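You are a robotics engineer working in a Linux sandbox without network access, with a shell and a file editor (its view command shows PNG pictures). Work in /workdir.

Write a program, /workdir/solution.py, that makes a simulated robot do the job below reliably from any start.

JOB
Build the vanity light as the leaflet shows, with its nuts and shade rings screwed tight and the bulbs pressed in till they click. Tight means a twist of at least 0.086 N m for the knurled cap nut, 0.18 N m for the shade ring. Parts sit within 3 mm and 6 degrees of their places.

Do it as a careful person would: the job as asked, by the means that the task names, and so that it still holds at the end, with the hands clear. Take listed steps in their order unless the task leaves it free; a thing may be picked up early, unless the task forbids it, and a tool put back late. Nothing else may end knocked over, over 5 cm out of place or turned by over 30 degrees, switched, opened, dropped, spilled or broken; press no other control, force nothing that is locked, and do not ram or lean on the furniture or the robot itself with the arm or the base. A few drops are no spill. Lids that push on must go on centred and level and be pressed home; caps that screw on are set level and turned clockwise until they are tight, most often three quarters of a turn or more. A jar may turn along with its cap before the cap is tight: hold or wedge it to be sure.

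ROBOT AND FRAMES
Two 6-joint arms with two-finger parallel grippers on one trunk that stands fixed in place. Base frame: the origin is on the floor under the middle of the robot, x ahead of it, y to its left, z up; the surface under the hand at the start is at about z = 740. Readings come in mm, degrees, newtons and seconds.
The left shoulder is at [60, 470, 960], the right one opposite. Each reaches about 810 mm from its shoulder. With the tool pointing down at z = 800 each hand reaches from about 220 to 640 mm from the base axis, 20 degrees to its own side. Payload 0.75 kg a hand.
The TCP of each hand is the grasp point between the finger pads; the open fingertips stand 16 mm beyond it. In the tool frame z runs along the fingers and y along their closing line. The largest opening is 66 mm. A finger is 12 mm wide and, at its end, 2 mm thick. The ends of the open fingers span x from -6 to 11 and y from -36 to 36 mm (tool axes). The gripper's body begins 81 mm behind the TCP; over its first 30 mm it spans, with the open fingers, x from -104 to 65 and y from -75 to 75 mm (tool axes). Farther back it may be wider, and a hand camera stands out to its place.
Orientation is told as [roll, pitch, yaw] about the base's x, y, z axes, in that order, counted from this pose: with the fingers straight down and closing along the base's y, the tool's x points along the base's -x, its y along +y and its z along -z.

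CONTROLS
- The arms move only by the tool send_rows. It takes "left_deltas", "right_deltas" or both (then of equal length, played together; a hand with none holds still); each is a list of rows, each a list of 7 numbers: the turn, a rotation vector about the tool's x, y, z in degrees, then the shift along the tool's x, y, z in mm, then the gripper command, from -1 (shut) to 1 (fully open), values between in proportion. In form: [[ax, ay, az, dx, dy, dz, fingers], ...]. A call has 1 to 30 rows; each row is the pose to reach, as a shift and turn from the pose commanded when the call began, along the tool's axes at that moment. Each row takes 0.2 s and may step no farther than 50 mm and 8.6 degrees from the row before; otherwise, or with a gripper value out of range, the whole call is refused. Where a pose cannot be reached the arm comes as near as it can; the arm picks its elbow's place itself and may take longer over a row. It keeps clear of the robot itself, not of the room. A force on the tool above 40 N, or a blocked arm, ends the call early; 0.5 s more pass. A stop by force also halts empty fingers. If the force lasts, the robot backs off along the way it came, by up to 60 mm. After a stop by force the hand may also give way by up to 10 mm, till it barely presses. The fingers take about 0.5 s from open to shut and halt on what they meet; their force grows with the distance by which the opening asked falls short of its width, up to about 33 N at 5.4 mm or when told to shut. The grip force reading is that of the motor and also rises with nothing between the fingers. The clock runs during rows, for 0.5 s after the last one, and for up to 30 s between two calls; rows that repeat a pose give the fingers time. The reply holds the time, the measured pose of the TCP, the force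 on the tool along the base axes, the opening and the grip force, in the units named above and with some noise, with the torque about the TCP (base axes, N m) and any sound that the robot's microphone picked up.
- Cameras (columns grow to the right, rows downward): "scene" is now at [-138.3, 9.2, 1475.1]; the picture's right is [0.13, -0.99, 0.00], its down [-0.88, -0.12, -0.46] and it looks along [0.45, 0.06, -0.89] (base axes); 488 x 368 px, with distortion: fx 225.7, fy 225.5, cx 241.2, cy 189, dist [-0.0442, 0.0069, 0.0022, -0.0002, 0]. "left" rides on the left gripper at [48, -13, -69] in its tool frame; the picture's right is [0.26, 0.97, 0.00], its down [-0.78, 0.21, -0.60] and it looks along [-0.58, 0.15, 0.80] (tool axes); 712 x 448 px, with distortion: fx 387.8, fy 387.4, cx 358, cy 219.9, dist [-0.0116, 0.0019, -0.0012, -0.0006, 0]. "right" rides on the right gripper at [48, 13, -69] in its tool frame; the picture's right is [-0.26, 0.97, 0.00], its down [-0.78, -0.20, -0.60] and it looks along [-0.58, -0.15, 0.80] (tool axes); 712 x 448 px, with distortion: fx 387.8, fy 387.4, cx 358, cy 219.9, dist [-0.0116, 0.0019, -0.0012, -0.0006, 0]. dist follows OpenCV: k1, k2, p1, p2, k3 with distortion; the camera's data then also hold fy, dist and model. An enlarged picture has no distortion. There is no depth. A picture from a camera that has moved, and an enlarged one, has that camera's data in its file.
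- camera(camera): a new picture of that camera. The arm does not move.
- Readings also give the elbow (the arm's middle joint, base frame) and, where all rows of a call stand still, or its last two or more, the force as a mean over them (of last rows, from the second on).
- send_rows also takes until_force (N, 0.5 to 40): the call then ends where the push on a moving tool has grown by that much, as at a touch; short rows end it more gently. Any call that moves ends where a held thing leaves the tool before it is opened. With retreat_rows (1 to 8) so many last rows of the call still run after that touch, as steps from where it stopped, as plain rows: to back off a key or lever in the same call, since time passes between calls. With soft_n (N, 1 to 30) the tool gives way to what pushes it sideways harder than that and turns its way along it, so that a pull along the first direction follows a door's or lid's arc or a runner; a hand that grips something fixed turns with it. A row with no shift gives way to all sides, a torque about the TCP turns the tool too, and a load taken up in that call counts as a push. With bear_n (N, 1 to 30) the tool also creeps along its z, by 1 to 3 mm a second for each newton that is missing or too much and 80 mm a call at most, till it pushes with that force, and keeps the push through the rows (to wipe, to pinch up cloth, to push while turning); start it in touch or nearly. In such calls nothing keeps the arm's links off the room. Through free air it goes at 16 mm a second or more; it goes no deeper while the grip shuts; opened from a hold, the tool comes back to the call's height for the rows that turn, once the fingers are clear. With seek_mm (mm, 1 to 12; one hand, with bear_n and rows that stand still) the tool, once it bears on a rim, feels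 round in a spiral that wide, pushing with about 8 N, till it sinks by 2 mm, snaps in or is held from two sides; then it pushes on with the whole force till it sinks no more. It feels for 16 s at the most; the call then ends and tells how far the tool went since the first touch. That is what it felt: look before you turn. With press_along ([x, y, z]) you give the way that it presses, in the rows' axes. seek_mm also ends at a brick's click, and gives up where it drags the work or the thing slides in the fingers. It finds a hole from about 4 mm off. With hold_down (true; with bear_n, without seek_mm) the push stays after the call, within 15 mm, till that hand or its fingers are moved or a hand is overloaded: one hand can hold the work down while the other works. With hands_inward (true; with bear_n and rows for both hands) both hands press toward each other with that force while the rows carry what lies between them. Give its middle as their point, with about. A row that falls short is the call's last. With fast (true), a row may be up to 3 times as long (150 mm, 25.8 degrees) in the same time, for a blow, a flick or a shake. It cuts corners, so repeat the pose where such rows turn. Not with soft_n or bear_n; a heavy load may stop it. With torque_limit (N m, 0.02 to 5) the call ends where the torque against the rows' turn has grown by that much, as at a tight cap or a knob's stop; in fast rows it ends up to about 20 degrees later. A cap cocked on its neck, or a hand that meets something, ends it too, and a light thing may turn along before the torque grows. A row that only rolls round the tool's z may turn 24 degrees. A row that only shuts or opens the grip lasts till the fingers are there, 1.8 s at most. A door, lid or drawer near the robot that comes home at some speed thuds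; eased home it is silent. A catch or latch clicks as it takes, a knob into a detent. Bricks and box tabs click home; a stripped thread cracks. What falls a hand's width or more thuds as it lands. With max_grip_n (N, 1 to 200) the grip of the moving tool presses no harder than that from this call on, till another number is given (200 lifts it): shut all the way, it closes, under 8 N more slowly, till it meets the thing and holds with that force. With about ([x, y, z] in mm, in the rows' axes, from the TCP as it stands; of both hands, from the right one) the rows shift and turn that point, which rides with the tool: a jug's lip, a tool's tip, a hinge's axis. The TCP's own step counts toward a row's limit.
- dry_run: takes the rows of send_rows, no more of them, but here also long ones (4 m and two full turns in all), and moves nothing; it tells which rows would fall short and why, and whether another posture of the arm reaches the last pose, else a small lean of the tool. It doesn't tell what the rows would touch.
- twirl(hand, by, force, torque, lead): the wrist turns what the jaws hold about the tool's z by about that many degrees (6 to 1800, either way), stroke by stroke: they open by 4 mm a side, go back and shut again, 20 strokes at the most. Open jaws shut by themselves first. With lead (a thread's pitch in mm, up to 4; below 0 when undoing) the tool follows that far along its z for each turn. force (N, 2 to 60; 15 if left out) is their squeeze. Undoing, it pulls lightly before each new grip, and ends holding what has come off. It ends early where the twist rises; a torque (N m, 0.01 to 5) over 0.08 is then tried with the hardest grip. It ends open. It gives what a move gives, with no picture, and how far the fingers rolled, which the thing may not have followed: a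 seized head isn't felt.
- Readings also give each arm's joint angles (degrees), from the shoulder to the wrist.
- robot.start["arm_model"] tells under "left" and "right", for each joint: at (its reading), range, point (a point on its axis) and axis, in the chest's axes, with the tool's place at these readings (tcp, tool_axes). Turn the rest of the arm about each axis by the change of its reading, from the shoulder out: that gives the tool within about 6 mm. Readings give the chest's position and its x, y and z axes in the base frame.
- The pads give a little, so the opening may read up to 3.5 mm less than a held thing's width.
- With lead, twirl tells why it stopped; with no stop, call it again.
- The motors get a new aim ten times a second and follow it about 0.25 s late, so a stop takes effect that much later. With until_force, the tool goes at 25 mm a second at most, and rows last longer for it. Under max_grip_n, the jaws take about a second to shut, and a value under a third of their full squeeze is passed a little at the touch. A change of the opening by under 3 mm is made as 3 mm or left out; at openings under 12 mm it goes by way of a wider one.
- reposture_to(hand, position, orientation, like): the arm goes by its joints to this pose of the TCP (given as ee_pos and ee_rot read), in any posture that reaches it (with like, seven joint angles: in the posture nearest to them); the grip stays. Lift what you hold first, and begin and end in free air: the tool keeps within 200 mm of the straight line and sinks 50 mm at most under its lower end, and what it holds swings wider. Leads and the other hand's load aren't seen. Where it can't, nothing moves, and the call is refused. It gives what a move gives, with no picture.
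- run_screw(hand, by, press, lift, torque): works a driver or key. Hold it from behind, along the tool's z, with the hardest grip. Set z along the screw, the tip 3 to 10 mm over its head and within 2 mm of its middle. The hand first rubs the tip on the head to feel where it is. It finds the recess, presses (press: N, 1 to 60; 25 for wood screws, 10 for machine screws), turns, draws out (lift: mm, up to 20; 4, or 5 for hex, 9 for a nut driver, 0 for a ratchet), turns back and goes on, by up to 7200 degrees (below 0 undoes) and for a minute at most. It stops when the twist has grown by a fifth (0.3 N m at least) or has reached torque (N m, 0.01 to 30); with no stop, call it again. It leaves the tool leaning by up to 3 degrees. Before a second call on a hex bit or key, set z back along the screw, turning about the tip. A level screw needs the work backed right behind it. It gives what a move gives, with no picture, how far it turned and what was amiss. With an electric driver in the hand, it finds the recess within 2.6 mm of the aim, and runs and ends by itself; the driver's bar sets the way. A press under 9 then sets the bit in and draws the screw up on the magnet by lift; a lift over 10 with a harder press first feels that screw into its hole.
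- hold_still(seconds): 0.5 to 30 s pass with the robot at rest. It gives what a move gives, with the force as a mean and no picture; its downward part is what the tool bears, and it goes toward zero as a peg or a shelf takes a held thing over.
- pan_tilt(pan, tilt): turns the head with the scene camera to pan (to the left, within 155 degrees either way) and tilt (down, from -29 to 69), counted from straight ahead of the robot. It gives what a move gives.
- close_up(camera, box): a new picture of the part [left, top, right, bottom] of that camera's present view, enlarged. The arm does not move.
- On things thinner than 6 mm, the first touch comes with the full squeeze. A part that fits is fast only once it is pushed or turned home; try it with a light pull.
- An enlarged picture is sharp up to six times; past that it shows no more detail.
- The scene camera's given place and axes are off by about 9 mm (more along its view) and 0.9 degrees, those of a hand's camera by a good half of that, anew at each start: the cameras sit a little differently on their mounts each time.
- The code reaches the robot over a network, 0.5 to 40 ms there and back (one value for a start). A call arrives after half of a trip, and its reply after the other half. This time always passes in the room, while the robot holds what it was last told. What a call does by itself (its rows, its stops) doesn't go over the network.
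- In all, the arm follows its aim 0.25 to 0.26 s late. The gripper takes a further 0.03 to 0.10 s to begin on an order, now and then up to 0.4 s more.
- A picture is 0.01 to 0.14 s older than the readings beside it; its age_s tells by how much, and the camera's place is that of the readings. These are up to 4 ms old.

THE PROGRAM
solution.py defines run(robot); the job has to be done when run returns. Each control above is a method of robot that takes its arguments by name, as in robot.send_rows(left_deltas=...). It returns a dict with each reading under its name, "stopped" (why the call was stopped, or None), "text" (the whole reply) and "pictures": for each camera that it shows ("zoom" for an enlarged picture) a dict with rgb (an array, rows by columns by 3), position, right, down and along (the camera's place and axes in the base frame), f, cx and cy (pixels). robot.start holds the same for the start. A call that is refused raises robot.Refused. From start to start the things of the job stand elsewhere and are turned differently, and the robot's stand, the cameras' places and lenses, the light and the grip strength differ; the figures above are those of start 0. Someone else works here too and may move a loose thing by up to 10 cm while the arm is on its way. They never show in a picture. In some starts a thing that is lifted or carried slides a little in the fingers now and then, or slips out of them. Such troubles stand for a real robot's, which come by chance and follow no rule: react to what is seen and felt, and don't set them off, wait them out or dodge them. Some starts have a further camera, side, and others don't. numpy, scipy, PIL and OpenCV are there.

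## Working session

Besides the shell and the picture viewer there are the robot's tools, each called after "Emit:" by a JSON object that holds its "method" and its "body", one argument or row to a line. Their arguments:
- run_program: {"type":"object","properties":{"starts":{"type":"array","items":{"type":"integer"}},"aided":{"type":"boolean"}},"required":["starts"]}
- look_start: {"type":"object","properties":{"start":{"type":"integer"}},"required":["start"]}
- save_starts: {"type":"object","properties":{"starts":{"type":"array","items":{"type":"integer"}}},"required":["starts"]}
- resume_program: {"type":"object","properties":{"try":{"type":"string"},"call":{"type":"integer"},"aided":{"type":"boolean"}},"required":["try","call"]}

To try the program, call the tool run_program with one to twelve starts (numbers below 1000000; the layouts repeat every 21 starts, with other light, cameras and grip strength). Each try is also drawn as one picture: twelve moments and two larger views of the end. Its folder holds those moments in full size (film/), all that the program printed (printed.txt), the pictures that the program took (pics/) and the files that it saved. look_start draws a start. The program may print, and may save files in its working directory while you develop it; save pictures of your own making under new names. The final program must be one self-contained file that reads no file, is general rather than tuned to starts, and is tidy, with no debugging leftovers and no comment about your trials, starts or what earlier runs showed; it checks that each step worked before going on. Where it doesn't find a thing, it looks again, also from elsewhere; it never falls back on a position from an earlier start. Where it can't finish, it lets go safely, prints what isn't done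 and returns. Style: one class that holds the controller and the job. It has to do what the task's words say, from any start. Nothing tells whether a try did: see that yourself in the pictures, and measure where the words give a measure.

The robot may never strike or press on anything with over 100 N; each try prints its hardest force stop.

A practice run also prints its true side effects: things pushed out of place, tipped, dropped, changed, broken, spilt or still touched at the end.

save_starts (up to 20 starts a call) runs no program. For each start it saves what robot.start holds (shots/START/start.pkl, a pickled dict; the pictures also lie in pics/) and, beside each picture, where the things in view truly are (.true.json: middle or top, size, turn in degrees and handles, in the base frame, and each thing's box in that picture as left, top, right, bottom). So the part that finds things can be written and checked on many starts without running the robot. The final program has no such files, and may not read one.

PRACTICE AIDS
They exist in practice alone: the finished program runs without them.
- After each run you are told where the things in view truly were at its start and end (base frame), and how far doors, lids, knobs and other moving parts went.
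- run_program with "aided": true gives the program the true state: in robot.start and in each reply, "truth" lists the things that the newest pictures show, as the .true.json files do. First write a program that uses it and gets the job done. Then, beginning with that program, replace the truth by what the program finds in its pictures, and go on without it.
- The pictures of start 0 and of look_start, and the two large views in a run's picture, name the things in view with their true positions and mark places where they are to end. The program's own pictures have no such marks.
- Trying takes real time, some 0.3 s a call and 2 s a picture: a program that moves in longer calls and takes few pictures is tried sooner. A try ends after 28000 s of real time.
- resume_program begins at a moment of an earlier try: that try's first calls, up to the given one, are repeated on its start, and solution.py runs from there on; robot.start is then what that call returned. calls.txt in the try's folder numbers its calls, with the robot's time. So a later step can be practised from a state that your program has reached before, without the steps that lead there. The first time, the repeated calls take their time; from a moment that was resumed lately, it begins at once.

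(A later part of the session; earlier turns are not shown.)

```bash
cd /workdir && cat src/survey.py src/things.py
```

```text
    # ------------------------------------------------------------ finding the things

    def find_fixture(self, views):
        """Finds the fixture with no knowledge of its place, and calibrates the arms that see it."""
        guesses = [pose([x, y, MAT], spins(2, yaw)) for x in (430, 510) for y in range(-100, 501, 75) for yaw in (-0.06, 0, 0.06)]
        fits = [(self.fit_fixture(view, guesses, spread_of(25, 4), 45), view) for view in views]
        fits = sorted(((fit, view) for fit, view in fits if fit), key=lambda pair: -pair[0].score * min(1, pair[0].count / 300) ** 0.5)
        if not fits or fits[0][0].score < 0.5 or fits[0][0].count < 150:
            raise Hitch("the fixture was not found")
        fit, view = fits[0]
        self.fixture = self.mat = pose([*fit.T[:2, 3], MAT], spins(2, rotvec(fit.T)[2]))
        self.calibrate(view, fit)
        for _, view in fits[1:]:
            self.sight_fixture(self.placed(view), least=100)

    def past_mat(self, place):
        """How far a place lies beyond the mat's nearest edge (below zero on the mat), and the way out there."""
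        x, y, _ = carry(inverse(self.mat), place)
        (x0, x1), (y0, y1) = MAT_SIDES
        beyond = [x - x1, y - y1, x0 - x, y0 - y]
        return max(beyond), self.mat[:3, :3] @ spins(2, np.argmax(beyond) * math.pi / 2)[:, 0]

    def past_peg(self, place):
        """The level way to a place from the nearest of the gaskets' pegs."""
        return min(((place - carry(self.mat, T[:3, 3])) * [1, 1, 0] for shape, T in ON_MAT if shape is PEG), key=np.linalg.norm)

    def rests(self, kind, place, slack):
        """The ways in which a part may rest with its middle (a bulb's globe) within slack of a place."""
        beyond, out = self.past_mat(place)
        foot, shape = np.r_[place[:2], MAT if beyond < 0 else TABLE], SHAPES[kind]
        if kind == "bar":
            return [pose(foot, self.mat[:3, :3] @ spins(2, yaw)) for yaw in np.radians([0, -5, 5, -10, 10])]
        if kind == "bulb":
            return [lying(kind, foot, heading) for heading in np.arange(24) * math.pi / 12]
        poses, radius = [pose(foot)], shape.P[1, 0]
        aside = self.past_peg(place)
        if kind == "gasket" and np.linalg.norm(aside) < 40 + slack:
            leaning = [pose(foot + UP * z, turn(np.cross(UP, unit(aside)) * tilt)) for z, tilt in ((9.5, 0.4), (4.5, 0.2))]
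            return leaning + (poses if np.linalg.norm(aside) > 12 + slack else [pose(foot + UP * 8)])
        if kind == "nut":
            return poses + [lying(kind, foot, heading) for heading in np.arange(8) * math.pi / 4]
        if -6 - slack < beyond < radius + 6 + slack:
            tilt = math.atan2(MAT - TABLE, radius + np.clip(beyond, 0.2 * radius, 0.8 * radius))
            R = turn(np.cross(UP, out) * tilt)
            poses.append(pose([*(place - R @ shape.middle)[:2], TABLE + radius * math.sin(tilt)], R))
        return poses

    def in_the_way(self, parts):
        """The solids of the fixture, of the stands and of these parts."""
        return ([(shape, self.fixture @ T) for shape, T in FIXTURE] + [(shape, self.mat @ T) for shape, T in ON_MAT if shape is STAND]
                + [(SHAPES[part.kind], self.pose_of(part)) for part in parts])

    def open_ground(self, view, screens):
        """A copy of a view whose edge maps hold only what shows on the open table, and a mask of that."""
        maps = view_maps(view)
        uv = np.stack(np.meshgrid(*(np.arange(0, n, 4.0) for n in view.size)), -1)
        X = on_level(view, uv, MAT + 4).reshape(-1, 3)
        own = carry(inverse(self.mat), X)
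        free = inside(own, TABLE_SIDES) & ~inside(own, LEAFLET_SIDES) & (carry(inverse(view.T), X)[:, 2] > 0)
        for shape, T in screens + view.screens:
            free[free] = ~hides(shape, carry(inverse(T), X[free]), carry(inverse(T), view.T[:3, 3]))
        free = cv2.erode(cv2.resize(free.reshape(uv.shape[:2]).astype(np.uint8), maps.shape[:0:-1]), np.ones((3, 3), np.uint8)) > 0
        return Record(**{**vars(view), "maps": np.where(free, maps, np.float32(0.25)), "free": free})

    def glimpses(self, view, kind):
        """Where a view of the open ground may show a part of this kind: pairs of score and place."""
        shape, found, r = BALL if kind == "bulb" else SHAPES[kind], [], 44
        busy = cv2.boxFilter((view.maps.max(0) > 0.6).astype(np.float32), -1, (r + 8, r + 8), normalize=False)
        for v in range(r, view.size[1], 2 * r - 6):
            for u in range(r, view.size[0], 2 * r - 6):
                place = on_level(view, [u, v], MAT + 10)
                if busy[v // 2, u // 2] < 12 or not inside(carry(inverse(self.mat), place), TABLE_SIDES, 60):
                    continue
                poses = self.rests(kind, place, 1.4 * r * np.linalg.norm(place - view.T[:3, 3]) / view.f[0])
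                for T in poses[:1] if kind in ("nut", "bulb") else poses:
                    middle = carry(T, shape.middle)
                    edges = edges_of(view, [(shape, T)])
                    if len(edges.X) > (120 if kind == "bar" else 12):
                        found += [(score, on_level(view, project(view, middle) + shift, middle[2]))
                                  for score, shift in scored_shifts(view, edges, r, 2) if score > 0.45]
        return found

    def sightings(self, grounds, kind, screens):
        """The likeliest parts of a kind in views of the open ground, each judged by all views that show it."""
        glimpses = sorted(((score, place, view) for view in grounds for score, place in self.glimpses(view, kind)), key=lambda g: -g[0])
        tried, fits = [], []
        for _, place, view in glimpses:
            if len(tried) < 26 and sum(np.linalg.norm((place - other)[:2]) < 16 for other in tried) < 2:
                tried.append(place)
                fits.append(self.fit_part(view, kind, self.rests(kind, place, 10), self.spread_at_rest(kind, place), 8, screens))
        best = []
        for fit in sorted(fits, key=lambda fit: -fit.worth):
            if fit.worth > 0.45 and all(np.linalg.norm(fit.place - other.place) > 16 for other in best):
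                best.append(fit)
        return [self.cross_checked(fit, grounds, self.spread_at_rest(kind, fit.place), screens) for fit in best]

    def cross_checked(self, fit, views, spread, screens):
        """The best fit of a part in all views that show its place, judged by them all and by what has misled before."""
        kind, alike = fit.kind, [fit]
        for view in views:
            if view is not fit.view and len(edges_of(view, [(SHAPES[kind], fit.T)], screens + view.screens).X) > 0.3 * fit.count:
                alike.append(self.fit_part(view, kind, [fit.T], spread, 15, screens, tries=2))
        mean = np.average([other.score for other in alike], weights=[other.share ** 2 + 1e-6 for other in alike])
        fit = max(alike, key=lambda other: other.worth)
        fit.worth *= (mean / max(fit.score, 0.01)) ** (1.5 if kind == "bar" else 0.5)
        fit.worth *= 0.8 ** sum(kind == other and np.linalg.norm(place - fit.place) < 20 for other, place in self.phantoms)
        return fit

    def find_fallen(self, kind, views, near):
        """Looks round a place for a part that has come to lie askew, on its side or on other things."""
        screens, heights = self.in_the_way(self.standing()), self.relief(self.standing()).tight
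        views = [unexplained(self.placed(view), screens) for view in views if view.enlarged == (kind == "nut")]

        def novelty(view, T, slack, screens=()):
            seen = carry(inverse(view.T), T[:3, 3])
            edges = edges_of(view, [(SHAPES[kind], T)], screens) if (abs(pixels(view, seen) / view.size - 0.5) < 0.5).all() else None
            return scored_shifts(view, edges, slack * view.f[0] / seen[2], 1)[0][0] if edges and len(edges.X) > 12 else 0.0

        guesses = fallen(kind, near + box_points((-160, 160), (-160, 160), (0, 0), 16), heights)
        starts = sorted(((novelty(view, T, 8), view, T) for view in views for T in guesses), key=lambda start: -start[0])
        fits = [self.fit_part(view, kind, [T], ASKEW, 8, screens, 2) for _, view, T in starts[:40]]
        fits = [self.cross_checked(fit, views, ASKEW, screens) for fit in sorted(fits, key=lambda fit: -fit.worth)[:8]]
        for fit in sorted(fits, key=lambda fit: -fit.worth):
            self.note('  fallen', kind, fit.place, '%.2f %.2f' % (fit.worth, fit.score), 'new %.2f' % novelty(fit.view, fit.T, 0, screens + fit.view.screens), 'tilt %.0f' % degrees_between(fit.T[:3, 2], UP))  #dbg
            if fit.worth > 0.6 and novelty(fit.view, fit.T, 0, screens + fit.view.screens) > 0.5:
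                return self.add_part(kind, fit.T, askew=True)

    def missing(self, kind):
        return len(KINDS[kind].posts) - sum(part.kind == kind for part in self.parts)

    def add_part(self, kind, T, askew=False):
        self.parts.append(Record(kind=kind, T=T, askew=askew, slot=None, failed=[], waits=0))
        return self.parts[-1]

    def take_stock(self, views, least):
        """Finds missing parts in views of the table, the larger ones first, if their worth is at least that."""
        for kinds in (("bar", "shade"), ("cup", "gasket", "ring"), ("bulb",), ("nut",)):
            screens, kinds = self.in_the_way(self.standing()), [kind for kind in kinds if self.missing(kind)]
            grounds = [self.open_ground(view, screens) for view in views if kinds and view.enlarged == (kinds == ["nut"])]
            fits = [fit for kind in kinds for fit in self.sightings(grounds, kind, screens) if inside(carry(inverse(self.mat), fit.place), TABLE_SIDES)]
            for fit in sorted(fits, key=lambda fit: -fit.worth):
                apart = all(np.linalg.norm((carry(part.T, SHAPES[part.kind].middle) - fit.place)[:2])
                            > 0.6 * (min(SHAPES[part.kind].size, 40) + min(SHAPES[fit.kind].size, 40)) for part in self.parts if not part.slot)
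                if apart and fit.worth > (0.5 if self.missing(fit.kind) else 0.62): self.note('  stock', fit.kind, fit.place.round(), '%.2f %.2f' % (fit.worth, fit.score), 'tilt %.0f' % degrees_between(fit.T[:3, 2], UP), '' if self.missing(fit.kind) else 'SPARE')  #dbg
                if self.missing(fit.kind) and fit.worth > least and apart:
                    self.add_part(fit.kind, fit.T)

    def forget(self, part, phantom=False):
        """Strikes off a part that is not where it was thought to be. A phantom may never have been there."""
        entry = (part.kind, carry(self.pose_of(part), SHAPES[part.kind].middle))
        self.lost.append(part.kind)
        self.last_seen.append(entry)
        self.phantoms += [entry] * phantom
        self.parts = [other for other in self.parts if other is not part]
        if part.slot:
            part.slot.part, part.slot.done = None, False

    def viewpoint(self, arm, place, twist=0.0):
        """A pose from which the hand's camera has a place and what is round it in view."""
        out = (place - arm.shoulder) * [1, 1, 0]
        position = arm.shoulder + unit(out) * np.clip(np.linalg.norm(out) - 100, 220, 490) + UP * 40
        return pose(position, spins(2, math.atan2(out[1], out[0]) + twist) @ DOWN)

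    def nearest_arm(self, place):
        return min(self.arms, key=lambda arm: np.linalg.norm(place - arm.shoulder))

    def survey(self):
        """Both hands sweep the table with their cameras, to find the cameras' mounts, the fixture and the parts."""
        views, (x, z) = [], next(self.survey_lines)
        for ys in ((700, -340), (450, -200), (200, -80)):
            stops = [(arm, pose([x, y, z], spins(2, math.radians(-15 * arm.side)) @ DOWN)) for arm, y in zip(self.arms, ys)]
            if all(arm.sure for arm in self.arms):
                self.follow(*[(arm, self.straight(arm, T)) for arm, T in stops])
            for arm, T in stops:
                if not arm.sure:
                    self.jump(arm, T)
            views += [self.snap(arm, box) for arm in self.arms for box in (None,) + TILES]
        whole = [view for view in views if not view.enlarged]
        for arm in self.arms:
            score = self.find_mount(arm, [view for view in whole if view.arm is arm])
            self.note('mount %.2f' % score)  #dbg
            if score < 0.45:
                raise Hitch("the fingers were not found in the hand's pictures")
        self.find_fixture([self.placed(view) for view in whole])
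        for arm in self.arms:
            if not arm.error.any():
                self.look_at_fixture(arm)
        self.take_stock([self.placed(view) for view in views], 0.55)

    def look_at_fixture(self, arm):
        """Looks for the fixture from above, where it is expected and then all round, from one viewpoint after another."""
        points = [self.viewpoint(arm, carry(self.fixture, [0, y, 0]), twist) for y in (-140, 0, 140) for twist in (0, -0.6, 0.6)]
        for T in sorted(points, key=lambda T: self.blur(arm, T, self.fixture[:3, 3]))[:4]:
            self.fly(arm, T, None if arm.held else OPENING)
            view = self.snap(arm)
            if self.sight_fixture(view, least=80, score=0.5):
                return
            guesses = [moved(self.fixture, [x, y, 0, 0, 0, yaw]) for x in (-70, 0, 70) for y in (-70, 0, 70) for yaw in np.arange(-3, 4) * 0.07]
            fit = self.fit_fixture(view, guesses, spread_of([25, 25, 5], [2, 2, 4]), 60)
            if fit and fit.score > 0.5 and fit.count > 120:
                return self.calibrate(view, fit)
        raise Hitch("the fixture was not found")

    def search_stops(self, kind):
        """The places to look at for a missing part, each with a twist of the hand: first, from three sides,
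        where such parts were lost, and then all over the table."""
        nears = []
        for other, place in reversed(self.last_seen):
            if other == kind and all(np.linalg.norm((place - near)[:2]) > 80 for near in nears):
                nears.append(place)
        places = sorted(carry(self.mat, box_points((-110, 170), (-600, 600), (0, 0), 280)),
                        key=lambda place: np.linalg.norm(place - (nears or [self.mat[:3, 3]])[0]))
        return [(near, twist) for near in nears[:3] for twist in (0, 0.7, -0.7)] + [(place, 0) for place in places]

    def search(self, kind):
        """Looks for a missing part from one viewpoint after another."""
        views, count, least = [], self.missing(kind), 0.6 if kind == "nut" else 0.66
        if not count:
            return
        for place, twist in self.search_stops(kind):
            arm = self.nearest_arm(place)
            self.note('SEARCH', kind, place, twist)  #dbg
            self.fly(arm, self.viewpoint(arm, place, twist), OPENING)
            fresh = [self.snap(arm, box) for box in (None,) + TILES * (kind == "nut")]
            self.sight_fixture(fresh[0], least=100)
            views += fresh
            self.take_stock([self.placed(view) for view in fresh], least)
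            for slot in self.slots:
                if slot.kind == kind and not slot.part and self.missing(kind) == count and self.is_due(kind):
                    if max(self.sight_post(view, slot).worth for view in fresh) > 0.6:
                        self.mount(self.add_part(kind, None), slot)
            if twist < 0 and self.missing(kind) == count:
                self.find_fallen(kind, views[-3 * len(fresh):], place)
            if self.missing(kind) < count:
                return
        self.take_stock(views, 0.52)
        if self.missing(kind) == count:
            raise Hitch(f"a {kind} was not found")

    def is_due(self, kind):
        return kind == next(slot.kind for slot in self.slots if not slot.done)

    def spread_at_rest(self, kind, place, shift=10.0):
        """How far a resting part's pose may be from a guess."""
        edge = -15 < self.past_mat(place)[0] < 40 and kind != "bar"
        tilt = 7 if edge or kind == "bulb" else 1.5
        return spread_of([shift, shift, 4 if edge else 2.5], [tilt, tilt, 4 if kind == "bar" else 15])


# ---------------------------------------------------------------- the things (each from the middle of its foot)

def arc(radius, height, middle, first, count):
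    return [(radius * math.cos(a), middle + height * math.sin(a)) for a in np.radians(np.linspace(first, 90, count))]


def tube(outer, inner, height):
    return lathe([(inner, 0), (outer, 0), (outer, height), (inner, height)], [0, 1, 2, 3], [1])


TABLE, MAT = 740.0, 749.0
SOCKETS, STUDS = (-140.0, 0.0, 140.0), (-70.0, 70.0)
SOCKET_TOP, STUD_TOP, BAR_TOP = 80.0, 49.5, 38.0
SOCKET = lathe([(0, 33.8), (16, 33.8), (16, 78), (14.2, 80), (11.8, 80), (10.4, 78.4), (10.4, 68.2), (0, 68.2)], [1, 2, 5, 6], [1])
STUD = lathe([(0, 33.8), (2.4, 33.8), (2.4, 48.5), (0, 48.5)], [2], [1])
WOOD, PLATE = block(447.3, 98.5, 0, 15.5), block(398, 46.4, 15.5, 33.8)
FIXTURE = ([(WOOD, pose()), (PLATE, pose())] + [(SOCKET, pose([0, y, 0])) for y in SOCKETS]
           + [(STUD, pose([0, y, 0])) for y in STUDS])
GLOBE = 51.6
SHAPES = {
    "bar": block(410, 56, 0, 22, holes=[(y, 17.0) for y in SOCKETS] + [(y, 3.6) for y in STUDS]),
    "nut": lathe([(0, 8), (2.6, 8), (2.6, 1.2), (3.8, 0), (8.85, 0)] + arc(8.85, 6.5, 13.5, 0, 16), [2, 3, 4, 5], range(4, 20)),
    "cup": lathe([(16.5, 0), (23, 0), (26.9, 6), (26.9, 17.5), (16.5, 17.5)], [0, 2, 3, 4], [2]),
    "gasket": lathe([(16.7, 0), (25.1, 0), (25.1, 4), (16.7, 4)], [1, 2, 3], [1]),
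    "shade": lathe([(17, 0), (30, 0), (42, 6), (51.7, 14), (58.8, 24), (61.4, 33.8), (58.5, 33.8), (55.8, 24), (48.2, 15),
                    (39, 8), (29, 4.4), (17, 4.4)], [0, 5, 11], [2, 3, 4]),
    "ring": tube(22.7, 17.6, 19.6),
    "bulb": lathe([(0, 0), (8.5, 0), (10, 1.5), (10, 12), (13.5, 12), (13.7, 23.7)] + arc(22.5, 22.5, GLOBE, -46.5, 15),
                  [1, 4, 6], [2, 4, 5], [(GLOBE, 22.5)]),
}
BALL = lathe(arc(22.5, 22.5, GLOBE, -90, 13), [], [], [(GLOBE, 22.5)])
STAND = tube(17.5, 11.5, 14)
PEG = lathe([(0, 0), (20.5, 0), (20.5, 8), (15.3, 8), (15.3, 14), (0, 14)], [], [])


def skin(shape, step):
    """Points on a shape's surface, or for a box on its top and bottom."""
    if shape.kind == "block":
        low, high = shape.lines.min((0, 1)), shape.lines.max((0, 1))
        return np.concatenate([box_points((low[0], high[0]), (low[1], high[1]), (z, z), step) for z in (low[2], high[2])])
    profile = np.concatenate([np.linspace(p, p + d, math.ceil(np.linalg.norm(d) / step), endpoint=False)
                              for p, d in zip(shape.P, shape.D)])
    return np.concatenate([circle(r, step)[0] * r + UP * z for r, z in profile])


def across(height, pitches, pad=(3.0, FINGERTIP), cost=0.0):
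    """Grips across a round part. The point pad (x, z) of the fingers comes to lie at that height of its axis;
    a pitch above zero leans the tool so that its camera is on top."""
    return [Record(T=pose(UP * height, spins(1, math.radians(pitch)) @ DOWN) @ pose([-pad[0], 0, -pad[1]]), cost=cost)
            for pitch in pitches]


def by_rim(depth, pitches):
    """Grips across a flat ring, with the lowest corner of the fingertips that far below its foot."""
    shifts = np.clip(0.1 * np.array(pitches), -2, 2)
    return [across((5 - abs(shift)) * math.sin(math.radians(abs(pitch))) - depth, [pitch], (4.2 - shift, FINGERTIP))[0]
            for pitch, shift in zip(pitches, shifts)]


def by_wall(radius, height, lean, cost, pitch=0):
    """Grips on a wall that leans outward, with the camera to either side."""
    R, height = spins(1, math.radians(pitch)) @ DOWN, height + 5 * math.sin(math.radians(abs(pitch)))
    return [Record(T=pose([radius, 0, height], spins(1, math.radians(lean)) @ spins(2, side * math.pi / 2) @ R)
                   @ pose([-4, 0, -FINGERTIP]), cost=cost) for side in (1, -1)]


def holds(opening, gaps, grips, squashes=False):
    """Gives grips the fingers' gap on the way to the part, and its range on it."""
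    return [Record(opening=opening, gaps=gaps, squashes=squashes, **vars(grip)) for grip in grips]


def regrip(grip, T):
    return Record(**{**vars(grip), "T": T})


PITCHES = (0, 10, -10, 20, -20, 28, -28, 35, -35, 42, -42, 48, -48)
FLAT = (80, -80, 90, -90, 100, -100, 110, -110, 120, -120, 130, -130)
STEEP = (53, -53, 58, -58, 62, -62, 66, -66, 70, -70, 75, -75)
# In the leaflet's order. posts: where along the fixture the parts go. entry, caught, rest, seat: the heights of a
# part's foot where it meets its post, below which it is safely on it, where it is let go, and where it ends.
# top: the height at which it is pushed home. tilt: how far it is tipped as it is put on.
KINDS = {
    "bar": Record(posts=(0.0,), entry=59.5, caught=45.0, rest=16.0, seat=16.0, top=BAR_TOP, tilt=0,
                  grips=holds(66, (50, 60), [Record(T=pose(UP * 22, spins(2, math.pi / 2) @ DOWN), cost=0.0)])),
    "nut": Record(posts=STUDS, entry=STUD_TOP, caught=45.2, rest=43.0, seat=BAR_TOP, top=None, tilt=0,
                  grips=holds(32, (12, 21.5), across(5, PITCHES) + across(10, PITCHES, cost=1.5) + across(7, STEEP + FLAT, (3, 13), 1.0))),
    "cup": Record(posts=SOCKETS, entry=SOCKET_TOP, caught=67.0, rest=BAR_TOP, seat=BAR_TOP, top=55.5, tilt=0,
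                  grips=holds(66, (44, 57), across(9, PITCHES) + across(9, STEEP, cost=1.0))),
    "gasket": Record(posts=SOCKETS, entry=SOCKET_TOP + 3, caught=86.0, rest=80.0, seat=55.5, top=59.5, tilt=-10,
                     grips=holds(20, (4, 11), [grip for pitch in (0, 10, -10, 20, -20, 28, -28) for grip in by_wall(20.9, -3, 0, 0.0, pitch)])),
    "shade": Record(posts=SOCKETS, entry=SOCKET_TOP, caught=68.0, rest=59.5, seat=59.5, top=64.0, tilt=0,
                    grips=holds(20, (1, 8), by_wall(57.3, 23.7, 18, 0.0) + by_wall(55.2, 21.0, 30, 2.0) + by_wall(55.2, 22.0, 42, 6.0))),
    "ring": Record(posts=SOCKETS, entry=SOCKET_TOP, caught=75.5, rest=71.0, seat=64.0, top=None, tilt=0,
                   grips=holds(59, (38, 49), across(8, PITCHES) + across(12, PITCHES[5:] + STEEP, cost=1.5))),
    "bulb": Record(posts=SOCKETS, entry=SOCKET_TOP, caught=76.0, rest=71.0, seat=68.2, top=None, tilt=0,
                   grips=holds(58, (38, 48.5), across(GLOBE, (0, -10, -20, -30, -37, -44, -51, -58, -65, -77, -90, -102, -114), (3, 8))
                               + across(GLOBE, (30, 40, 50, 60), (3, 8), 6.0))),
}
# A gasket stays round only when it is held by its wall, for which a peg or socket in it leaves no room.
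RIM_GRIPS = holds(63, (15, 52), by_rim(5.0, PITCHES), squashes=True)
# grip: the usual and the greatest height of the fingertips above the foot. turns: about how many degrees it takes
# to the seat, with a grip of squeeze N. stop: the growth of the torque that ends a stroke there. tight: the reading
# that proves the part tight, with the wrist's friction and a margin (N m), which is neared by step degrees.
THREADS = {"nut": Record(grip=(5.0, 11.0), opening=28, width=16.9, turns=2240, squeeze=15, stop=0.08, tight=0.18, step=5.0),
           "ring": Record(grip=(6.0, 15.0), opening=55, width=44.1, turns=1100, squeeze=10, stop=0.14, tight=0.3, step=2.5)}
# The ranges of lightness and yellowness that colour_of() gives for each kind.
COLOURS = {"bar": ((-0.6, 0.6), (0.1, 0.7)), "nut": ((-0.75, -0.05), (0, 0.85)), "cup": ((-0.7, 0.45), (0, 0.78)),
           "gasket": ((-1.4, -0.25), (-0.1, 0.65)), "shade": ((0, 0.8), (-0.1, 0.35)), "ring": ((-0.8, 0.3), (0.7, 1.9)),
           "bulb": ((-0.25, 0.7), (0, 0.5))}
# The mat and what is fixed on it, from the fixture's place at the start. The leaflet stands behind the mat,
# and a wall runs along the table's left side.
MAT_SIDES, LEAFLET_SIDES, TABLE_SIDES = ((-160, 180), (-475, 475)), ((252, 420), (-222, 222)), ((-205, 330), (-700, 700))
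TRUNK_SIDES, TRUNK_TOP = ((100, 172), (-620, 620)), 885.0
BESIDE_MAT, WALL_SIDES, WALL_TOP = ((-110, 130), (525, 590)), ((-500, 600), (735, 1200)), 1300.0
ON_MAT = [(STAND, pose([x, 440, 0])) for x in (-75, 10, 95)] + [(PEG, pose([130, y, 0])) for y in (45, 125, 205)]
MAP_CORNER, MAP_SIZE, CELL = np.array([100, -800]), (420, 950), 2.0
SHADES_ON = [Record(kind="shade", T=pose([0, y, KINDS["shade"].seat]), slot=True) for y in SOCKETS]
STAND_OFF, RELAY_COST, EASE = 60.0, 8.0, math.radians(0.27)
TILTS = [pose(R=turn(R[:, 0] * tilt)) for tilt in np.radians(np.arange(0, 49, 6)) for R in spins(2, np.arange(16) * math.pi / 8)]
ASKEW = spread_of([10, 10, 8], [12, 12, 15])
TILES = ((0, 0, 364, 229), (348, 0, 712, 229), (174, 200, 538, 429))


def cells(X):
    """The cells of the height map that points lie over."""
    return tuple(np.clip(((X[..., k] - MAP_CORNER[k]) / CELL).astype(int), 0, MAP_SIZE[k] - 1) for k in (0, 1))


def overlap(heights, poses, points):
    """For each pose, how deep the lowest of the points that it carries lies in a height map."""
    X = points @ np.swapaxes(poses[..., :3, :3], -1, -2) + poses[..., None, :3, 3]
    return (heights[cells(X)] - X[..., 2]).max(-1)


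def inside(X, sides, margin=0.0):
    (x0, x1), (y0, y1) = sides
    return (X[..., 0] > x0 - margin) & (X[..., 0] < x1 + margin) & (X[..., 1] > y0 - margin) & (X[..., 1] < y1 + margin)


def lying(kind, place, heading):
    """The pose of a nut, or of a bulb, that lies on its side over a place with its top toward heading."""
    shape, over = SHAPES[kind], BALL if kind == "bulb" else SHAPES[kind]
    R = spins(2, heading) @ spins(1, math.radians(77 if kind == "bulb" else 90))
    low = (shape.P[:, 1] * R[2, 2] - shape.P[:, 0] * abs(R[2, 0])).min()
    return pose(place - R @ over.middle * [1, 1, 0] - UP * low, R)


def fallen(kind, places, heights):
    """The ways in which a part may lie over places of a height map: as low as a tilt lets it, or on its side."""
    shape, headings = SHAPES[kind], {"nut": 12, "ring": 6, "bulb": 12}.get(kind, 0)
    sides = [pose(R=lying(kind, UP, heading)) for heading in np.arange(headings) * math.pi / 6]
    turns, points, poses = np.array(sides + TILTS) @ pose(-shape.middle), skin(shape, shape.size / 6), []
    for place in places:
        lifts = overlap(heights, pose(place) @ turns, points)
        ways = list(range(headings)) + [headings + np.argmin(lifts[headings:])]
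        poses += [shifted(turns[k], place + UP * lifts[k]) for k in ways]
    return poses


def lean_of(T):
    """How far a tool's pose leans from pointing straight down, in degrees."""
    return degrees_between(T[:3, 2], -UP)


def backed(T, distance):
    """Poses of the tool drawn back along its fingers. One that leans far is also righted about the fingertips,
    which keeps the wrist bent."""
    righting = np.clip(np.arccos(np.clip(-T[..., 2, 2:3], -1, 1)) - 0.7, 0, 0.23) * distance / STAND_OFF
    T = T @ pose([0, 0, FINGERTIP - distance])
    T[..., :3, :3] = Rotation.from_rotvec(unit(np.cross(T[..., :3, 2], -UP)) * righting).as_matrix() @ T[..., :3, :3]
    return T @ pose([0, 0, -FINGERTIP])


def tipped(kind, grip):
    """A part's pose over its resting one when it is let go. It may tip a little, so that the hand leans less."""
    tilt = math.radians(np.clip(lean_of(grip.T) - 35, 0, 25))
    return pose(UP * SHAPES[kind].size * math.sin(tilt), turn(unit(np.cross(grip.T[:3, 2], -UP)) * tilt))


def colour_of(view, shape, T, screens):
    """A solid's lightness against what is round it, its yellowness, and the lightness of what is round it
    against the bright parts of the picture, all as logarithms."""
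    eye = view.T[:3, 3]
    X = carry(T, skin(shape, shape.size / 5))
    X = X + 0.8 * unit(eye - X)
    around = carry(T, shape.middle) + circle(shape.size, 3)[0] @ view.T[:3, :3].T * (1.15 * shape.size + 4)
    colours = []
    for points, solids in ((X, [(shape, T)] + screens), (around, view.screens)):
        uv = project(view, points)
        keep = (uv > 0).all(1) & (uv < view.size - 1).all(1)
        for solid, P in solids:
            keep[keep] = ~hides(solid, carry(inverse(P), points[keep]), carry(inverse(P), eye))
        colours.append(np.median(sample(view.image, uv[keep]) if keep.any() else view.image[::8, ::8].reshape(-1, 3), 0))
    own, ground = colours
    return np.array([own[1] - ground[1], own[0] - own[2], ground[1] - np.percentile(view.image[::8, ::8, 1], 85)])
```

```bash
cd /workdir && cat src/plan.py src/arms.py && cat nt.sh mk.sh harness.py d1.py build.py
```

```text
    # ------------------------------------------------------------ planning

    def standing(self, without=None):
        """The parts that are in no hand."""
        return [part for part in self.parts if part is not without and not any(arm.held and arm.held.part is part for arm in self.arms)]

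    def relief(self, parts):
        """Height maps of the table with these parts: one with room for the fingers, one with room for the hand."""
        solids = self.in_the_way(parts) + [(shape, self.mat @ T) for shape, T in ON_MAT if shape is PEG]
        heights = np.full(MAP_SIZE, TABLE, np.float32)
        (front, back), width = LEAFLET_SIDES
        leaflet = [(((x, back), width), MAT + 1.8 * (x - front)) for x in range(front, back - 20, 8)]
        for (xs, ys), z in [(MAT_SIDES, MAT), (WALL_SIDES, WALL_TOP)] + leaflet:
            corners = carry(self.mat, [(xs[i], ys[j], 0) for i, j in ((0, 0), (0, 1), (1, 1), (1, 0))])
            cv2.fillConvexPoly(heights, np.column_stack(cells(corners)[::-1]).astype(np.int32), z)
        (x0, y0), (x1, y1) = np.transpose(cells(np.transpose(TRUNK_SIDES)))
        heights[x0:x1, y0:y1] = TRUNK_TOP
        for shape, T in solids:
            if not hasattr(shape, "skin"):
                shape.skin = skin(shape, 3.5)
            X = carry(T, shape.skin)
            np.maximum.at(heights, cells(X), X[:, 2])
        tight, wide = (cv2.dilate(heights, cv2.getStructuringElement(cv2.MORPH_ELLIPSE, (n, n))) for n in (5, 13))
        return Record(tight=tight, wide=wide)

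    def effort(self, arm, poses, opening, ground):
        """How awkward it is for the arm to take the tool through poses (an array: steps, choices, 4, 4).
        The first step is where the work is done. Postures on the way to which the arm was blocked are shunned."""
        q, distance = self.joints(arm, poses)
        able = ((q > LIMITS[0]) & (q < LIMITS[1])).all((0, -1)) & (distance < REACH).all(0) & (np.ptp(q[..., 5], axis=0) < 1)
        shunned = sum(np.maximum(1 - abs(q[:, able] - other).max(-1) / 0.7, 0).max(0, initial=0) for other in arm.blocked)
        q, distance, poses = q[0, able], distance[:, able], poses[:, able]
        touch = np.maximum(overlap(ground.tight, poses, finger_points(opening)), 0).max(0, initial=0)
        knock = np.maximum(overlap(ground.wide, poses, BODY) + 8, 0).max(0, initial=0)
        lean = np.degrees(np.arccos(np.clip(-poses[0, :, 2, 2], -1, 1)))
        cost = np.full(able.shape, np.inf)
        cost[able] = (np.maximum(distance[0] - 530, 0) ** 2 / 400 + np.maximum(distance.max(0) - 575, 0) / 6 + (lean / 28) ** 2
                      + np.maximum(0.6 - q[:, 4], 0) * 10 + 0.7 * abs(q[:, 3]) + 0.25 * abs(q[:, 5]) + np.maximum(abs(q[:, 5]) - 2.6, 0) * 10
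                      + np.where(touch < 14, touch, 4 * touch) + 0.7 * knock + np.maximum(knock - 10, 0) * 3
                      + np.maximum(260 - distance.min(0, initial=260), 0) / 4 + 8 * shunned)
        return cost

    def stances(self, arm, kind, P, grips, ground, rises=None):
        """For each grip, the cost of the best way to hold a part at P, and the part's pose spun for that way.
        The hand comes along its fingers; with rises, it also comes down from those heights."""
        angles = np.radians(np.arange(0, 360, 180 if kind == "bar" else 10))
        spun = np.array([P @ pose(R=R) for R in spins(2, angles)])
        T = (spun[:, None] @ np.array([grip.T for grip in grips])).reshape(-1, 4, 4)
        steps = [T, backed(T, 25), backed(T, STAND_OFF)] + [pose(UP * rise) @ T for rise in rises or ()]
        cost = self.effort(arm, np.array(steps), grips[0].opening, ground).reshape(len(angles), -1)
        return cost.min(0), spun[cost.argmin(0)]

    def slot_options(self, arm, kind, grips, ground):
        spec, options = KINDS[kind], []
        tilt = pose(R=spins(1, math.radians(spec.tilt)))
        for slot in self.slots:
            if slot.kind == kind and slot.part is None:
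                cost, poses = self.stances(arm, kind, self.fixture @ pose([0, slot.y, spec.rest]),
                                           [regrip(grip, tilt @ grip.T) for grip in grips], ground, [spec.entry - spec.rest + 25])
                options.append(Record(cost=1.3 * cost, poses=poses @ tilt, slot=slot))
        return options

    def resting_places(self, kind, arms, ground, lie=False):
        """Free places within reach of these arms, as poses of a part that stands or lies there."""
        X, room = [], []
        for sides, level in [(MAT_SIDES, MAT)] + [(BESIDE_MAT, TABLE)] * (kind == "bulb"):
            X.append(carry(self.mat, box_points(*sides, (level - MAT,) * 2, 12)))
            room.append(cv2.distanceTransform((abs(ground.tight - level) < 2).astype(np.uint8), cv2.DIST_L2, 5)[cells(X[-1])] * CELL)
        X, room = np.concatenate(X), np.concatenate(room) - {"bulb": 45, "bar": 100}.get(kind, SHAPES[kind].size)
        if kind == "bulb":
            room = np.minimum(room, (carry(inverse(self.mat), X)[:, 0] - TABLE_SIDES[0][0] - 90) / 2)
        far = np.array([np.linalg.norm((X - arm.shoulder)[:, :2], axis=1) for arm in arms])
        cost = (np.maximum(abs(far - 400) - 90, 0) ** 2).sum(0) / 2000 + np.maximum(30 - room, 0) / 4 + 1e3 * (room < 6)
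        places = []
        while len(places) < (2 if lie else 4) and cost.min() < 100:
            places.append(X[np.argmin(cost)])
            cost[np.linalg.norm(X - places[-1], axis=1) < 50] = np.inf
        if lie:
            return [lying(kind, place, heading) for place in places for heading in np.arange(8) * math.pi / 4]
        return [pose(place, self.mat) for place in places]

    def relay_options(self, arm, kind, grips, ground):
        """Places where the arm can put a part down so that it, or the other arm, takes it from there to a slot."""
        options, own = [], KINDS[kind].grips
        lie = kind == "bulb" or min(lean_of(grip.T) for grip in grips) > 74
        tips = np.array([pose() if lie else tipped(kind, grip) for grip in grips])
        grips = [regrip(grip, tip @ grip.T) for tip, grip in zip(tips, grips)]
        for taker in self.arms:
            onward = np.min([option.cost for option in self.slot_options(taker, kind, own, ground)], 0) + [g.cost for g in own]
            useful = [grip for grip, cost in zip(own, onward) if cost < 40]
            for P in self.resting_places(kind, (arm, taker), ground, lie) if useful else ():
                then = (self.stances(taker, kind, P, useful, ground)[0] + onward[onward < 40]).min()
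                if then < 60:
                    cost, poses = self.stances(arm, kind, P, grips, ground, [30])
                    options.append(Record(cost=cost + then + RELAY_COST, poses=poses @ tips, slot=None))
        return options

    def cheapest(self, arm, part, grips, before, early, beat=np.inf):
        """The best grip and goal, given what each grip has cost before: a slot, or else a place on the way.
        A part that is taken early goes to another place, which stays in reach when the shades are on."""
        ghosts = [Record(kind=part.kind, T=part.T, slot=None)] + SHADES_ON * (part.kind in ("ring", "bulb"))
        ground = self.relief(self.standing(part) + ghosts * early)
        chosen = np.flatnonzero(before < before.min() + 20)
        grips, before = [grips[k] for k in chosen], before[chosen]
        options = [] if early or grips[0].squashes else self.slot_options(arm, part.kind, grips, ground)
        if before.min() + RELAY_COST + 2 < min([beat] + [(option.cost + before).min() for option in options]):
            options += self.relay_options(arm, part.kind, grips, ground)
        if not options:
            return Record(cost=np.inf)
        option = min(options, key=lambda option: (option.cost + before).min())
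        k = np.argmin(option.cost + before)
        return Record(cost=option.cost[k] + before[k], grip=chosen[k], goal=option.poses[k], slot=option.slot)

    def grips_for(self, part):
        threaded = part.kind == "gasket" and (part.T[2, 3] > MAT + 25 or np.linalg.norm(self.past_peg(part.T[:3, 3])) < 46)
        return RIM_GRIPS if threaded else KINDS[part.kind].grips

    def grip_costs(self, arm, part, ground):
        grips = self.grips_for(part)
        cost, poses = self.stances(arm, part.kind, part.T, grips, ground)
        return cost + [grip.cost + 3 * part.failed.count(k) + 2 * len(part.failed) for k, grip in enumerate(grips)], poses

    def plan_pick(self, parts, early):
        """Which of these parts to take next, with which arm and how."""
        choices, best = [], Record(cost=np.inf, part=parts[0])
        for part in parts:
            ground = self.relief(self.standing(part))
            choices += [(arm, part, *self.grip_costs(arm, part, ground)) for arm in self.arms]
        for arm, part, cost, poses in sorted(choices, key=lambda choice: choice[2].min()):
            if cost.min() < best.cost:
                way = self.cheapest(arm, part, self.grips_for(part), cost, early, best.cost)
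                if way.cost < best.cost:
                    best = Record(cost=way.cost, arm=arm, part=part, grip=way.grip, P=poses[way.grip], way=way)
        return best

    def cost_among(self, part, others):
        """The cost of the best grip on a part among these others."""
        ground = self.relief([other for other in others if other is not part])
        return min(self.grip_costs(arm, part, ground)[0].min() for arm in self.arms)

    def shut_in(self):
        """The loose rings that would be much harder to take once the shades are on."""
        later = [part for part in self.parts if part.kind != "shade"] + SHADES_ON
        return [ring for ring in self.loose("ring") if self.cost_among(ring, later) > self.cost_among(ring, self.parts) + RELAY_COST]

    def blockers(self, part):
        """The loose parts without which this one would be much easier to take."""
        now = self.cost_among(part, self.parts)
        near = [other for other in self.standing(part) if not other.slot and np.linalg.norm(other.T[:3, 3] - part.T[:3, 3]) < 220]
        return [one for one in near if self.cost_among(part, [other for other in self.parts if other is not one]) < now - 25]

    def perched(self):
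        """The bulbs whose globes lie so near the mat's edge that they may roll off it."""
        return [bulb for bulb in self.loose("bulb") if not bulb.failed and -28 < self.past_mat(carry(bulb.T, UP * GLOBE))[0] < 8]

    def loose(self, kind):
        return [part for part in self.parts if part.kind == kind and not part.slot]

    def blur(self, arm, T, point):
        """How far off a point of the fixture may be after a look from the tool pose T."""
        marks, trust, _ = self.landmarks()
        screens = [(SHAPES[part.kind], part.T) for part in self.standing() if not part.slot]
        screens += [(solid, T) for solid in finger_screens(arm.gap)]
        if arm.held:
            screens.append((SHAPES[arm.held.part.kind], T @ arm.held.T))
        view = Record(**{**vars(arm.lens), "T": T @ arm.mount})
        edges = edges_of(view, [(shape, self.fixture @ P) for shape, P in marks], screens, 10)
        rows = normal_rows(view, edges, point)
        doubt = np.linalg.inv(rows.T * trust[edges.owner] @ rows / 8 + np.linalg.inv(spread_of(2, 0.5)))
        return math.sqrt(doubt[0, 0] + doubt[1, 1])

    def lookout(self, arm, hover, slot):
        """A pose near the one over a post, from which the post's place can be told best."""
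        post, ground = carry(self.fixture, [0, slot.y, KINDS[slot.kind].entry]), self.relief(self.standing())
        sideways = [np.zeros(3)] + [spins(2, k * math.pi / 4)[:, 0] * way for way in (45, 90) for k in range(8)]
        best = (np.inf, shifted(hover, UP * 30))
        for shift in [side + UP * rise for side in sideways for rise in (25, 55)]:
            way = np.array([shifted(hover, shift * [t, t, 1]) for t in (1, 0.5, 0)])
            cost = self.effort(arm, way[:, None], arm.gap, ground)[0] / 30 + np.linalg.norm(shift) / 250
            if cost < best[0] and overlap(ground.tight, way @ arm.held.T, skin(SHAPES[slot.kind], 12)).max() < -10:
                best = min(best, (cost + self.blur(arm, way[0], post), way[0]), key=lambda pair: pair[0])
        return best[1]

    def over_post(self, slot, height):
        """An arm, and a pose for it with the fingertips at that height of a post and the last joint's axis
        through the post there, as upright as the reach allows."""
        point = carry(self.fixture, [0, slot.y, height])
        arm = self.nearest_arm(point)
        bearing = math.atan2(*(point - arm.shoulder)[1::-1])
        for lean in np.radians(np.arange(0, 25, 0.5)):
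            T = pose(point, spins(2, bearing) @ spins(1, -lean) @ DOWN) @ pose([0, 0, -FINGERTIP]) @ moved(pose(), arm.error[12:])
            if self.joints(arm, T)[1] < 590:
                return arm, T
        raise Hitch("the fixture is out of reach")


# ---------------------------------------------------------------- the arms

DOWN = np.diag([-1.0, 1.0, -1.0])
UPPER_ARM, ELBOW_OFFSET, FOREARM, HAND = 300.0, 60.0, 300.0, 199.7
LIMITS = np.radians([[-170, -100, 8, -120, 11, -170], [170, 69.8, 165, 120, 122, 170]])
REACH = 597.0
LEAST_STEP = np.radians([0.05, 0.15, 0.15, 0.05, 0.05, 0.1])
LOST = np.radians([1.0, 2.2, 2.2, 1.5, 1.5, 2.0])
OPENING, FINGERTIP = 66.0, 16.0
# What is unknown about an arm: its joints' zeros, the place of its foot, and that of its fingers.
ARM_SPREAD = np.r_[np.radians([1.0, 1.0, 1.0, 2.5, 2.0, 2.0]), [5, 3, 1], np.radians([0.25] * 3),
                   [0.7, 0.4, 0.8], np.radians([0.3] * 3)]


def spins(axis, angles):
    """Rotations about x, y or z (0, 1, 2), for one angle or many."""
    i, j = (axis + 1) % 3, (axis + 2) % 3
    R = np.zeros(np.shape(angles) + (3, 3))
    R[..., axis, axis] = 1
    R[..., i, i] = R[..., j, j] = np.cos(angles)
    R[..., j, i] = np.sin(angles)
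    R[..., i, j] = -R[..., j, i]
    return R


def forward(q):
    """The tool's pose, counted from the shoulder, for one set of joint angles or many."""
    upper = spins(2, q[..., 0]) @ spins(1, q[..., 1])
    fore = upper @ spins(1, q[..., 2])
    T = np.tile(np.eye(4), q.shape[:-1] + (1, 1))
    T[..., :3, :3] = fore @ spins(2, q[..., 3]) @ spins(1, q[..., 4]) @ spins(2, q[..., 5])
    T[..., :3, 3] = upper @ [ELBOW_OFFSET, 0, UPPER_ARM] + FOREARM * fore[..., 2] + HAND * T[..., :3, 2]
    return T


def jacobian(q):
    """How the tool shifts and turns with each joint."""
    frames, R = [], np.eye(3)
    for axis, angle in zip((2, 1, 1, 2, 1, 2), q):
        R = R @ spins(axis, angle)
        frames.append(R)
    elbow = frames[1] @ [ELBOW_OFFSET, 0, UPPER_ARM]
    wrist = elbow + frames[2][:, 2] * FOREARM
    axes = np.array([frame[:, axis] for frame, axis in zip(frames, (2, 1, 1, 2, 1, 2))])
    levers = wrist + R[:, 2] * HAND - np.array([0 * wrist, 0 * wrist, elbow, wrist, wrist, wrist])
    return np.vstack([np.cross(axes, levers).T, axes.T])


def backward(T):
    """The joint angles for one tool pose or many, and the wrist's distance from the shoulder."""
    wrist = T[..., :3, 3] - HAND * T[..., :3, 2]
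    distance = np.linalg.norm(wrist, axis=-1)
    upper, lean = math.hypot(UPPER_ARM, ELBOW_OFFSET), math.atan2(ELBOW_OFFSET, UPPER_ARM)
    bend = np.arccos(np.clip((distance ** 2 - upper ** 2 - FOREARM ** 2) / (2 * upper * FOREARM), -1, 0.995))
    waist = np.arctan2(wrist[..., 1], wrist[..., 0])
    shoulder = np.arccos(wrist[..., 2] / distance) - np.arctan2(FOREARM * np.sin(bend), upper + FOREARM * np.cos(bend))
    R = np.swapaxes(spins(2, waist) @ spins(1, shoulder + bend), -1, -2) @ T[..., :3, :3]
    return np.stack([waist, shoulder - lean, bend + lean, np.arctan2(R[..., 1, 2], R[..., 0, 2]),
                     np.arccos(np.clip(R[..., 2, 2], -1, 1)), np.arctan2(R[..., 2, 1], -R[..., 2, 0])], -1), distance


def friction(q):
    """How far each joint's command leads it while it turns down (first row) or up (second row)."""
    reach = np.hypot(*forward(q)[:2, 3]) / 460
    return np.radians([[-0.17, -0.25 - 2.2 * reach, -0.8, -0.2, -0.35, -0.25], [0.17, -0.35 * reach, 0.2, 0.2, 0.28, 0.25]])


def camera_mount(side):
    """The hand camera's pose in the tool's frame, as drawn."""
    along = unit([-0.5777, 0.153 * side, 0.8018])
    right = unit(np.cross(along, UP))
    return pose([48, -13 * side, -69], np.c_[right, np.cross(along, right), along])


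def fingers(gap, grown=0.0):
    """The ends of both fingers as solids in the tool's frame."""
    solids = []
    for side in (-1, 1):
        corners = [(x + grown * np.sign(x - 4), side * (gap / 2 + y), z)
                   for z, xs, ys in ((16.0 + grown, (9.2, -0.8), (-grown, 1.65 + grown)),
                                     (-29.0, (18.2, -16.5), (4.4 - grown, 21.6 + grown))) for y in ys for x in xs]
        solids.append(hull(corners, [(0, 1), (2, 6), (1, 5), (0, 4), (0, 2)]))
    return solids


def finger_screens(gap):
    """Solids that cover all of the fingers that the hand's camera sees."""
    roots = [hull([(x, side * (gap / 2 + y), z) for y in (3.5, 26)
                   for x, z in ((19, -29), (-18, -29), (32, -45), (32, -70), (-33, -70))]) for side in (-1, 1)]
    return fingers(gap, 0.8) + roots


def finger_points(gap):
    """Points along the edges of both fingers, in the tool's frame."""
    tip, knuckle, root = ([(x, gap / 2 + y, z) for x in xs for y in ys] for xs, ys, z in (
        ((-0.8, 9.2), (0, 1.65), 16), ((-16.5, 18.2), (4.4, 21.6), -29), ((-33, 32), (4.4, 26), -70)))
    points = np.r_[np.linspace(tip, knuckle, 6), np.linspace(knuckle, root, 3)[1:]].reshape(-1, 3)
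    return np.r_[points, points * [1, -1, 1]]


def box_points(xs, ys, zs, step):
    """A grid of points that fills a box."""
    spans = [np.linspace(low, high, math.ceil((high - low) / step) + 1) for low, high in (xs, ys, zs)]
    return np.stack(np.meshgrid(*spans, indexing="ij"), -1).reshape(-1, 3)


# The finger rail, the camera, the motor's housing and the wrist.
BODY = np.r_[box_points((-22, 22), (-75, 75), (-106, -81), 25), box_points((38, 63), (-24, 24), (-113, -63), 25),
             box_points((-104, -54), (-25, 25), (-148, -98), 25), box_points((-35, 35), (-35, 35), (-200, -130), 35)]
#!/bin/bash
# nt.sh run [from] [to]: compact notes
awk -v a=${2:-29} -v b=${3:-99999} '/^\[/{n=substr($1,2)+0} n>=a&&n<=b&&/^\[/' /workdir/runs/$1/notes.txt | grep -v 'KEPT\|  stock' | sed 's/  */ /g; s/\[ /[/g; s/ \]/]/g' | cut -c1-${W:-170}
#!/bin/bash
# mk.sh layouts: compact mock
python3 mock.py "$@" -v 2>&1 | awk '/PICK/{for(i=1;i<=NF;i++) if($i=="cost" && $(i+1)>28) print; next} /HITCH|robot s|Stopped|Not done|Trace|Error|File|JUMP|LIMIT|FAR|REFUSED/' | sed 's/  */ /g' | cut -c1-150
import os, pickle, time, traceback
class Logged:
    """dev only: logs all calls (pictures without pixels: they lie in pics/)"""
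    def __init__(self, robot):
        self.r=robot; self.start=robot.start; self.Refused=robot.Refused; self.log=[]; self.job=None; self.notes=open('notes.txt','w'); self.t=robot.start.get('time_s',0); self.n=0; self.t0=time.time()
    def strip(self,r): return {**r,'pictures':{c:{a:b for a,b in p.items() if a!='rgb'} for c,p in r['pictures'].items()}}
    def note(self,*a): print(f'[{self.n} {self.t:.1f}]',*a,file=self.notes,flush=True)
    def __getattr__(self,n):
        f=getattr(self.r,n)
        def call(**k):
            try: r=f(**k)
            except self.Refused as e: self.note('REFUSED',n,e); raise
            self.t=r.get('time_s',self.t); self.n+=1
            st={a.name:dict(aim=None if a.aim is None else a.aim.copy(),way=a.way.copy(),lead=a.lead.copy(),asked=getattr(a,'asked',None),before=a.q.copy()) for a in self.job.arms} if self.job else None
            self.log.append((n,k,self.strip(r),st))
            if r.get('truth'): self.truth=r['truth']
            if r['stopped']: self.note('STOPPED',n,r['stopped'])
            for line in r['text'].split('\n'):
                if n not in('camera','close_up') and not line.startswith(('time_s','left_','right_','chest','head pan','left joints','right joints','stops so far','stopped in')) and line.strip(): self.note('   >',n,line[:400])
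            return r
        return call
    def save(self): pickle.dump((self.strip(self.start),self.log),open('log.pkl','wb')); self.note('real seconds',round(time.time()-self.t0))
    def keep(self):
        pickle.dump({k:v for k,v in vars(self.job).items() if k not in('robot','note','reply','survey_lines')},open(f'state_{self.n}.pkl','wb')); self.note('KEPT',self.n)
def run(robot):
    np.set_printoptions(precision=2,suppress=True,linewidth=200)
    r=Logged(robot)
    if 'RESUME' in globals():
        job=Dev.__new__(Dev); job.robot=r; r.n=RESUME[1]
        if os.path.exists(f'/workdir/runs/{RESUME[0]}/state_{r.n}.pkl'):
            vars(job).update(pickle.load(open(f'/workdir/runs/{RESUME[0]}/state_{r.n}.pkl','rb'))); job.reply=robot.start
    else: job=Dev(r)
    r.job=job; job.note=r.note
    try: job.main()
    except Exception:
        r.note(traceback.format_exc()); print(traceback.format_exc()[-300:])
    finally: r.save()
NAMES={'bar':'cover bar','nut':'cap nut','cup':'socket cup','gasket':'gasket','shade':'dish','ring':'shade ring','bulb':'bulb'}
class Dev(VanityLight):
    def told(self,arm,T):
        q,d=self.joints(arm,T); return 'lean %.0f d %.0f q456 %s'%(degrees_between(T[:3,2],-UP),d,np.degrees(q[3:]).round())
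    def advance(self,kind):
        self.robot.keep(); super().advance(kind)
    def true(self,kind,T):
        c=carry(T,SHAPES[kind].middle); L=[t for t in self.robot.__dict__.get('truth',[]) if NAMES[kind] in t['name']]
        if L:
            t=min(L,key=lambda t:np.linalg.norm(c-t['centre'])); self.note('      TRUE',t['centre'],'tilt',t['tilt'],'est-true',(c-t['centre']).round(1))
    def sight_post(self,view,slot):
        fit=super().sight_post(view,slot); self.true(slot.kind,fit.T); return fit
    def forget(self,part,**k):
        self.note('FORGET',part.kind,self.pose_of(part)[:3,3]); self.true(part.kind,self.pose_of(part)); super().forget(part,**k)
    def main(self): self.work()
"""python3 build.py [dev files...]: concatenates the parts into lib.py and solution.py. 'lib': only lib.py; 'final': no debug lines"""
import sys,os
parts=['vision','arms','things','job','look','survey','plan','work']
s=''.join(open(f'/workdir/src/{p}.py').read().rstrip('\n')+'\n' for p in parts if os.path.exists(f'/workdir/src/{p}.py'))
dbg="\n\nD6=np.array([1,1,1,57.3,57.3,57.3])\nVanityLight.note=lambda *a:None\n"
open('/workdir/lib.py','w').write(s+dbg)
if sys.argv[1:]==['final']:
    open('/workdir/solution.py','w').write(''.join(l for l in s.splitlines(True) if not l.rstrip().endswith('#dbg')))
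elif sys.argv[1:]!=['lib']:
    open('/workdir/solution.py','w').write(s+dbg+''.join('\n\n'+open(f).read() for f in sys.argv[1:]))
```

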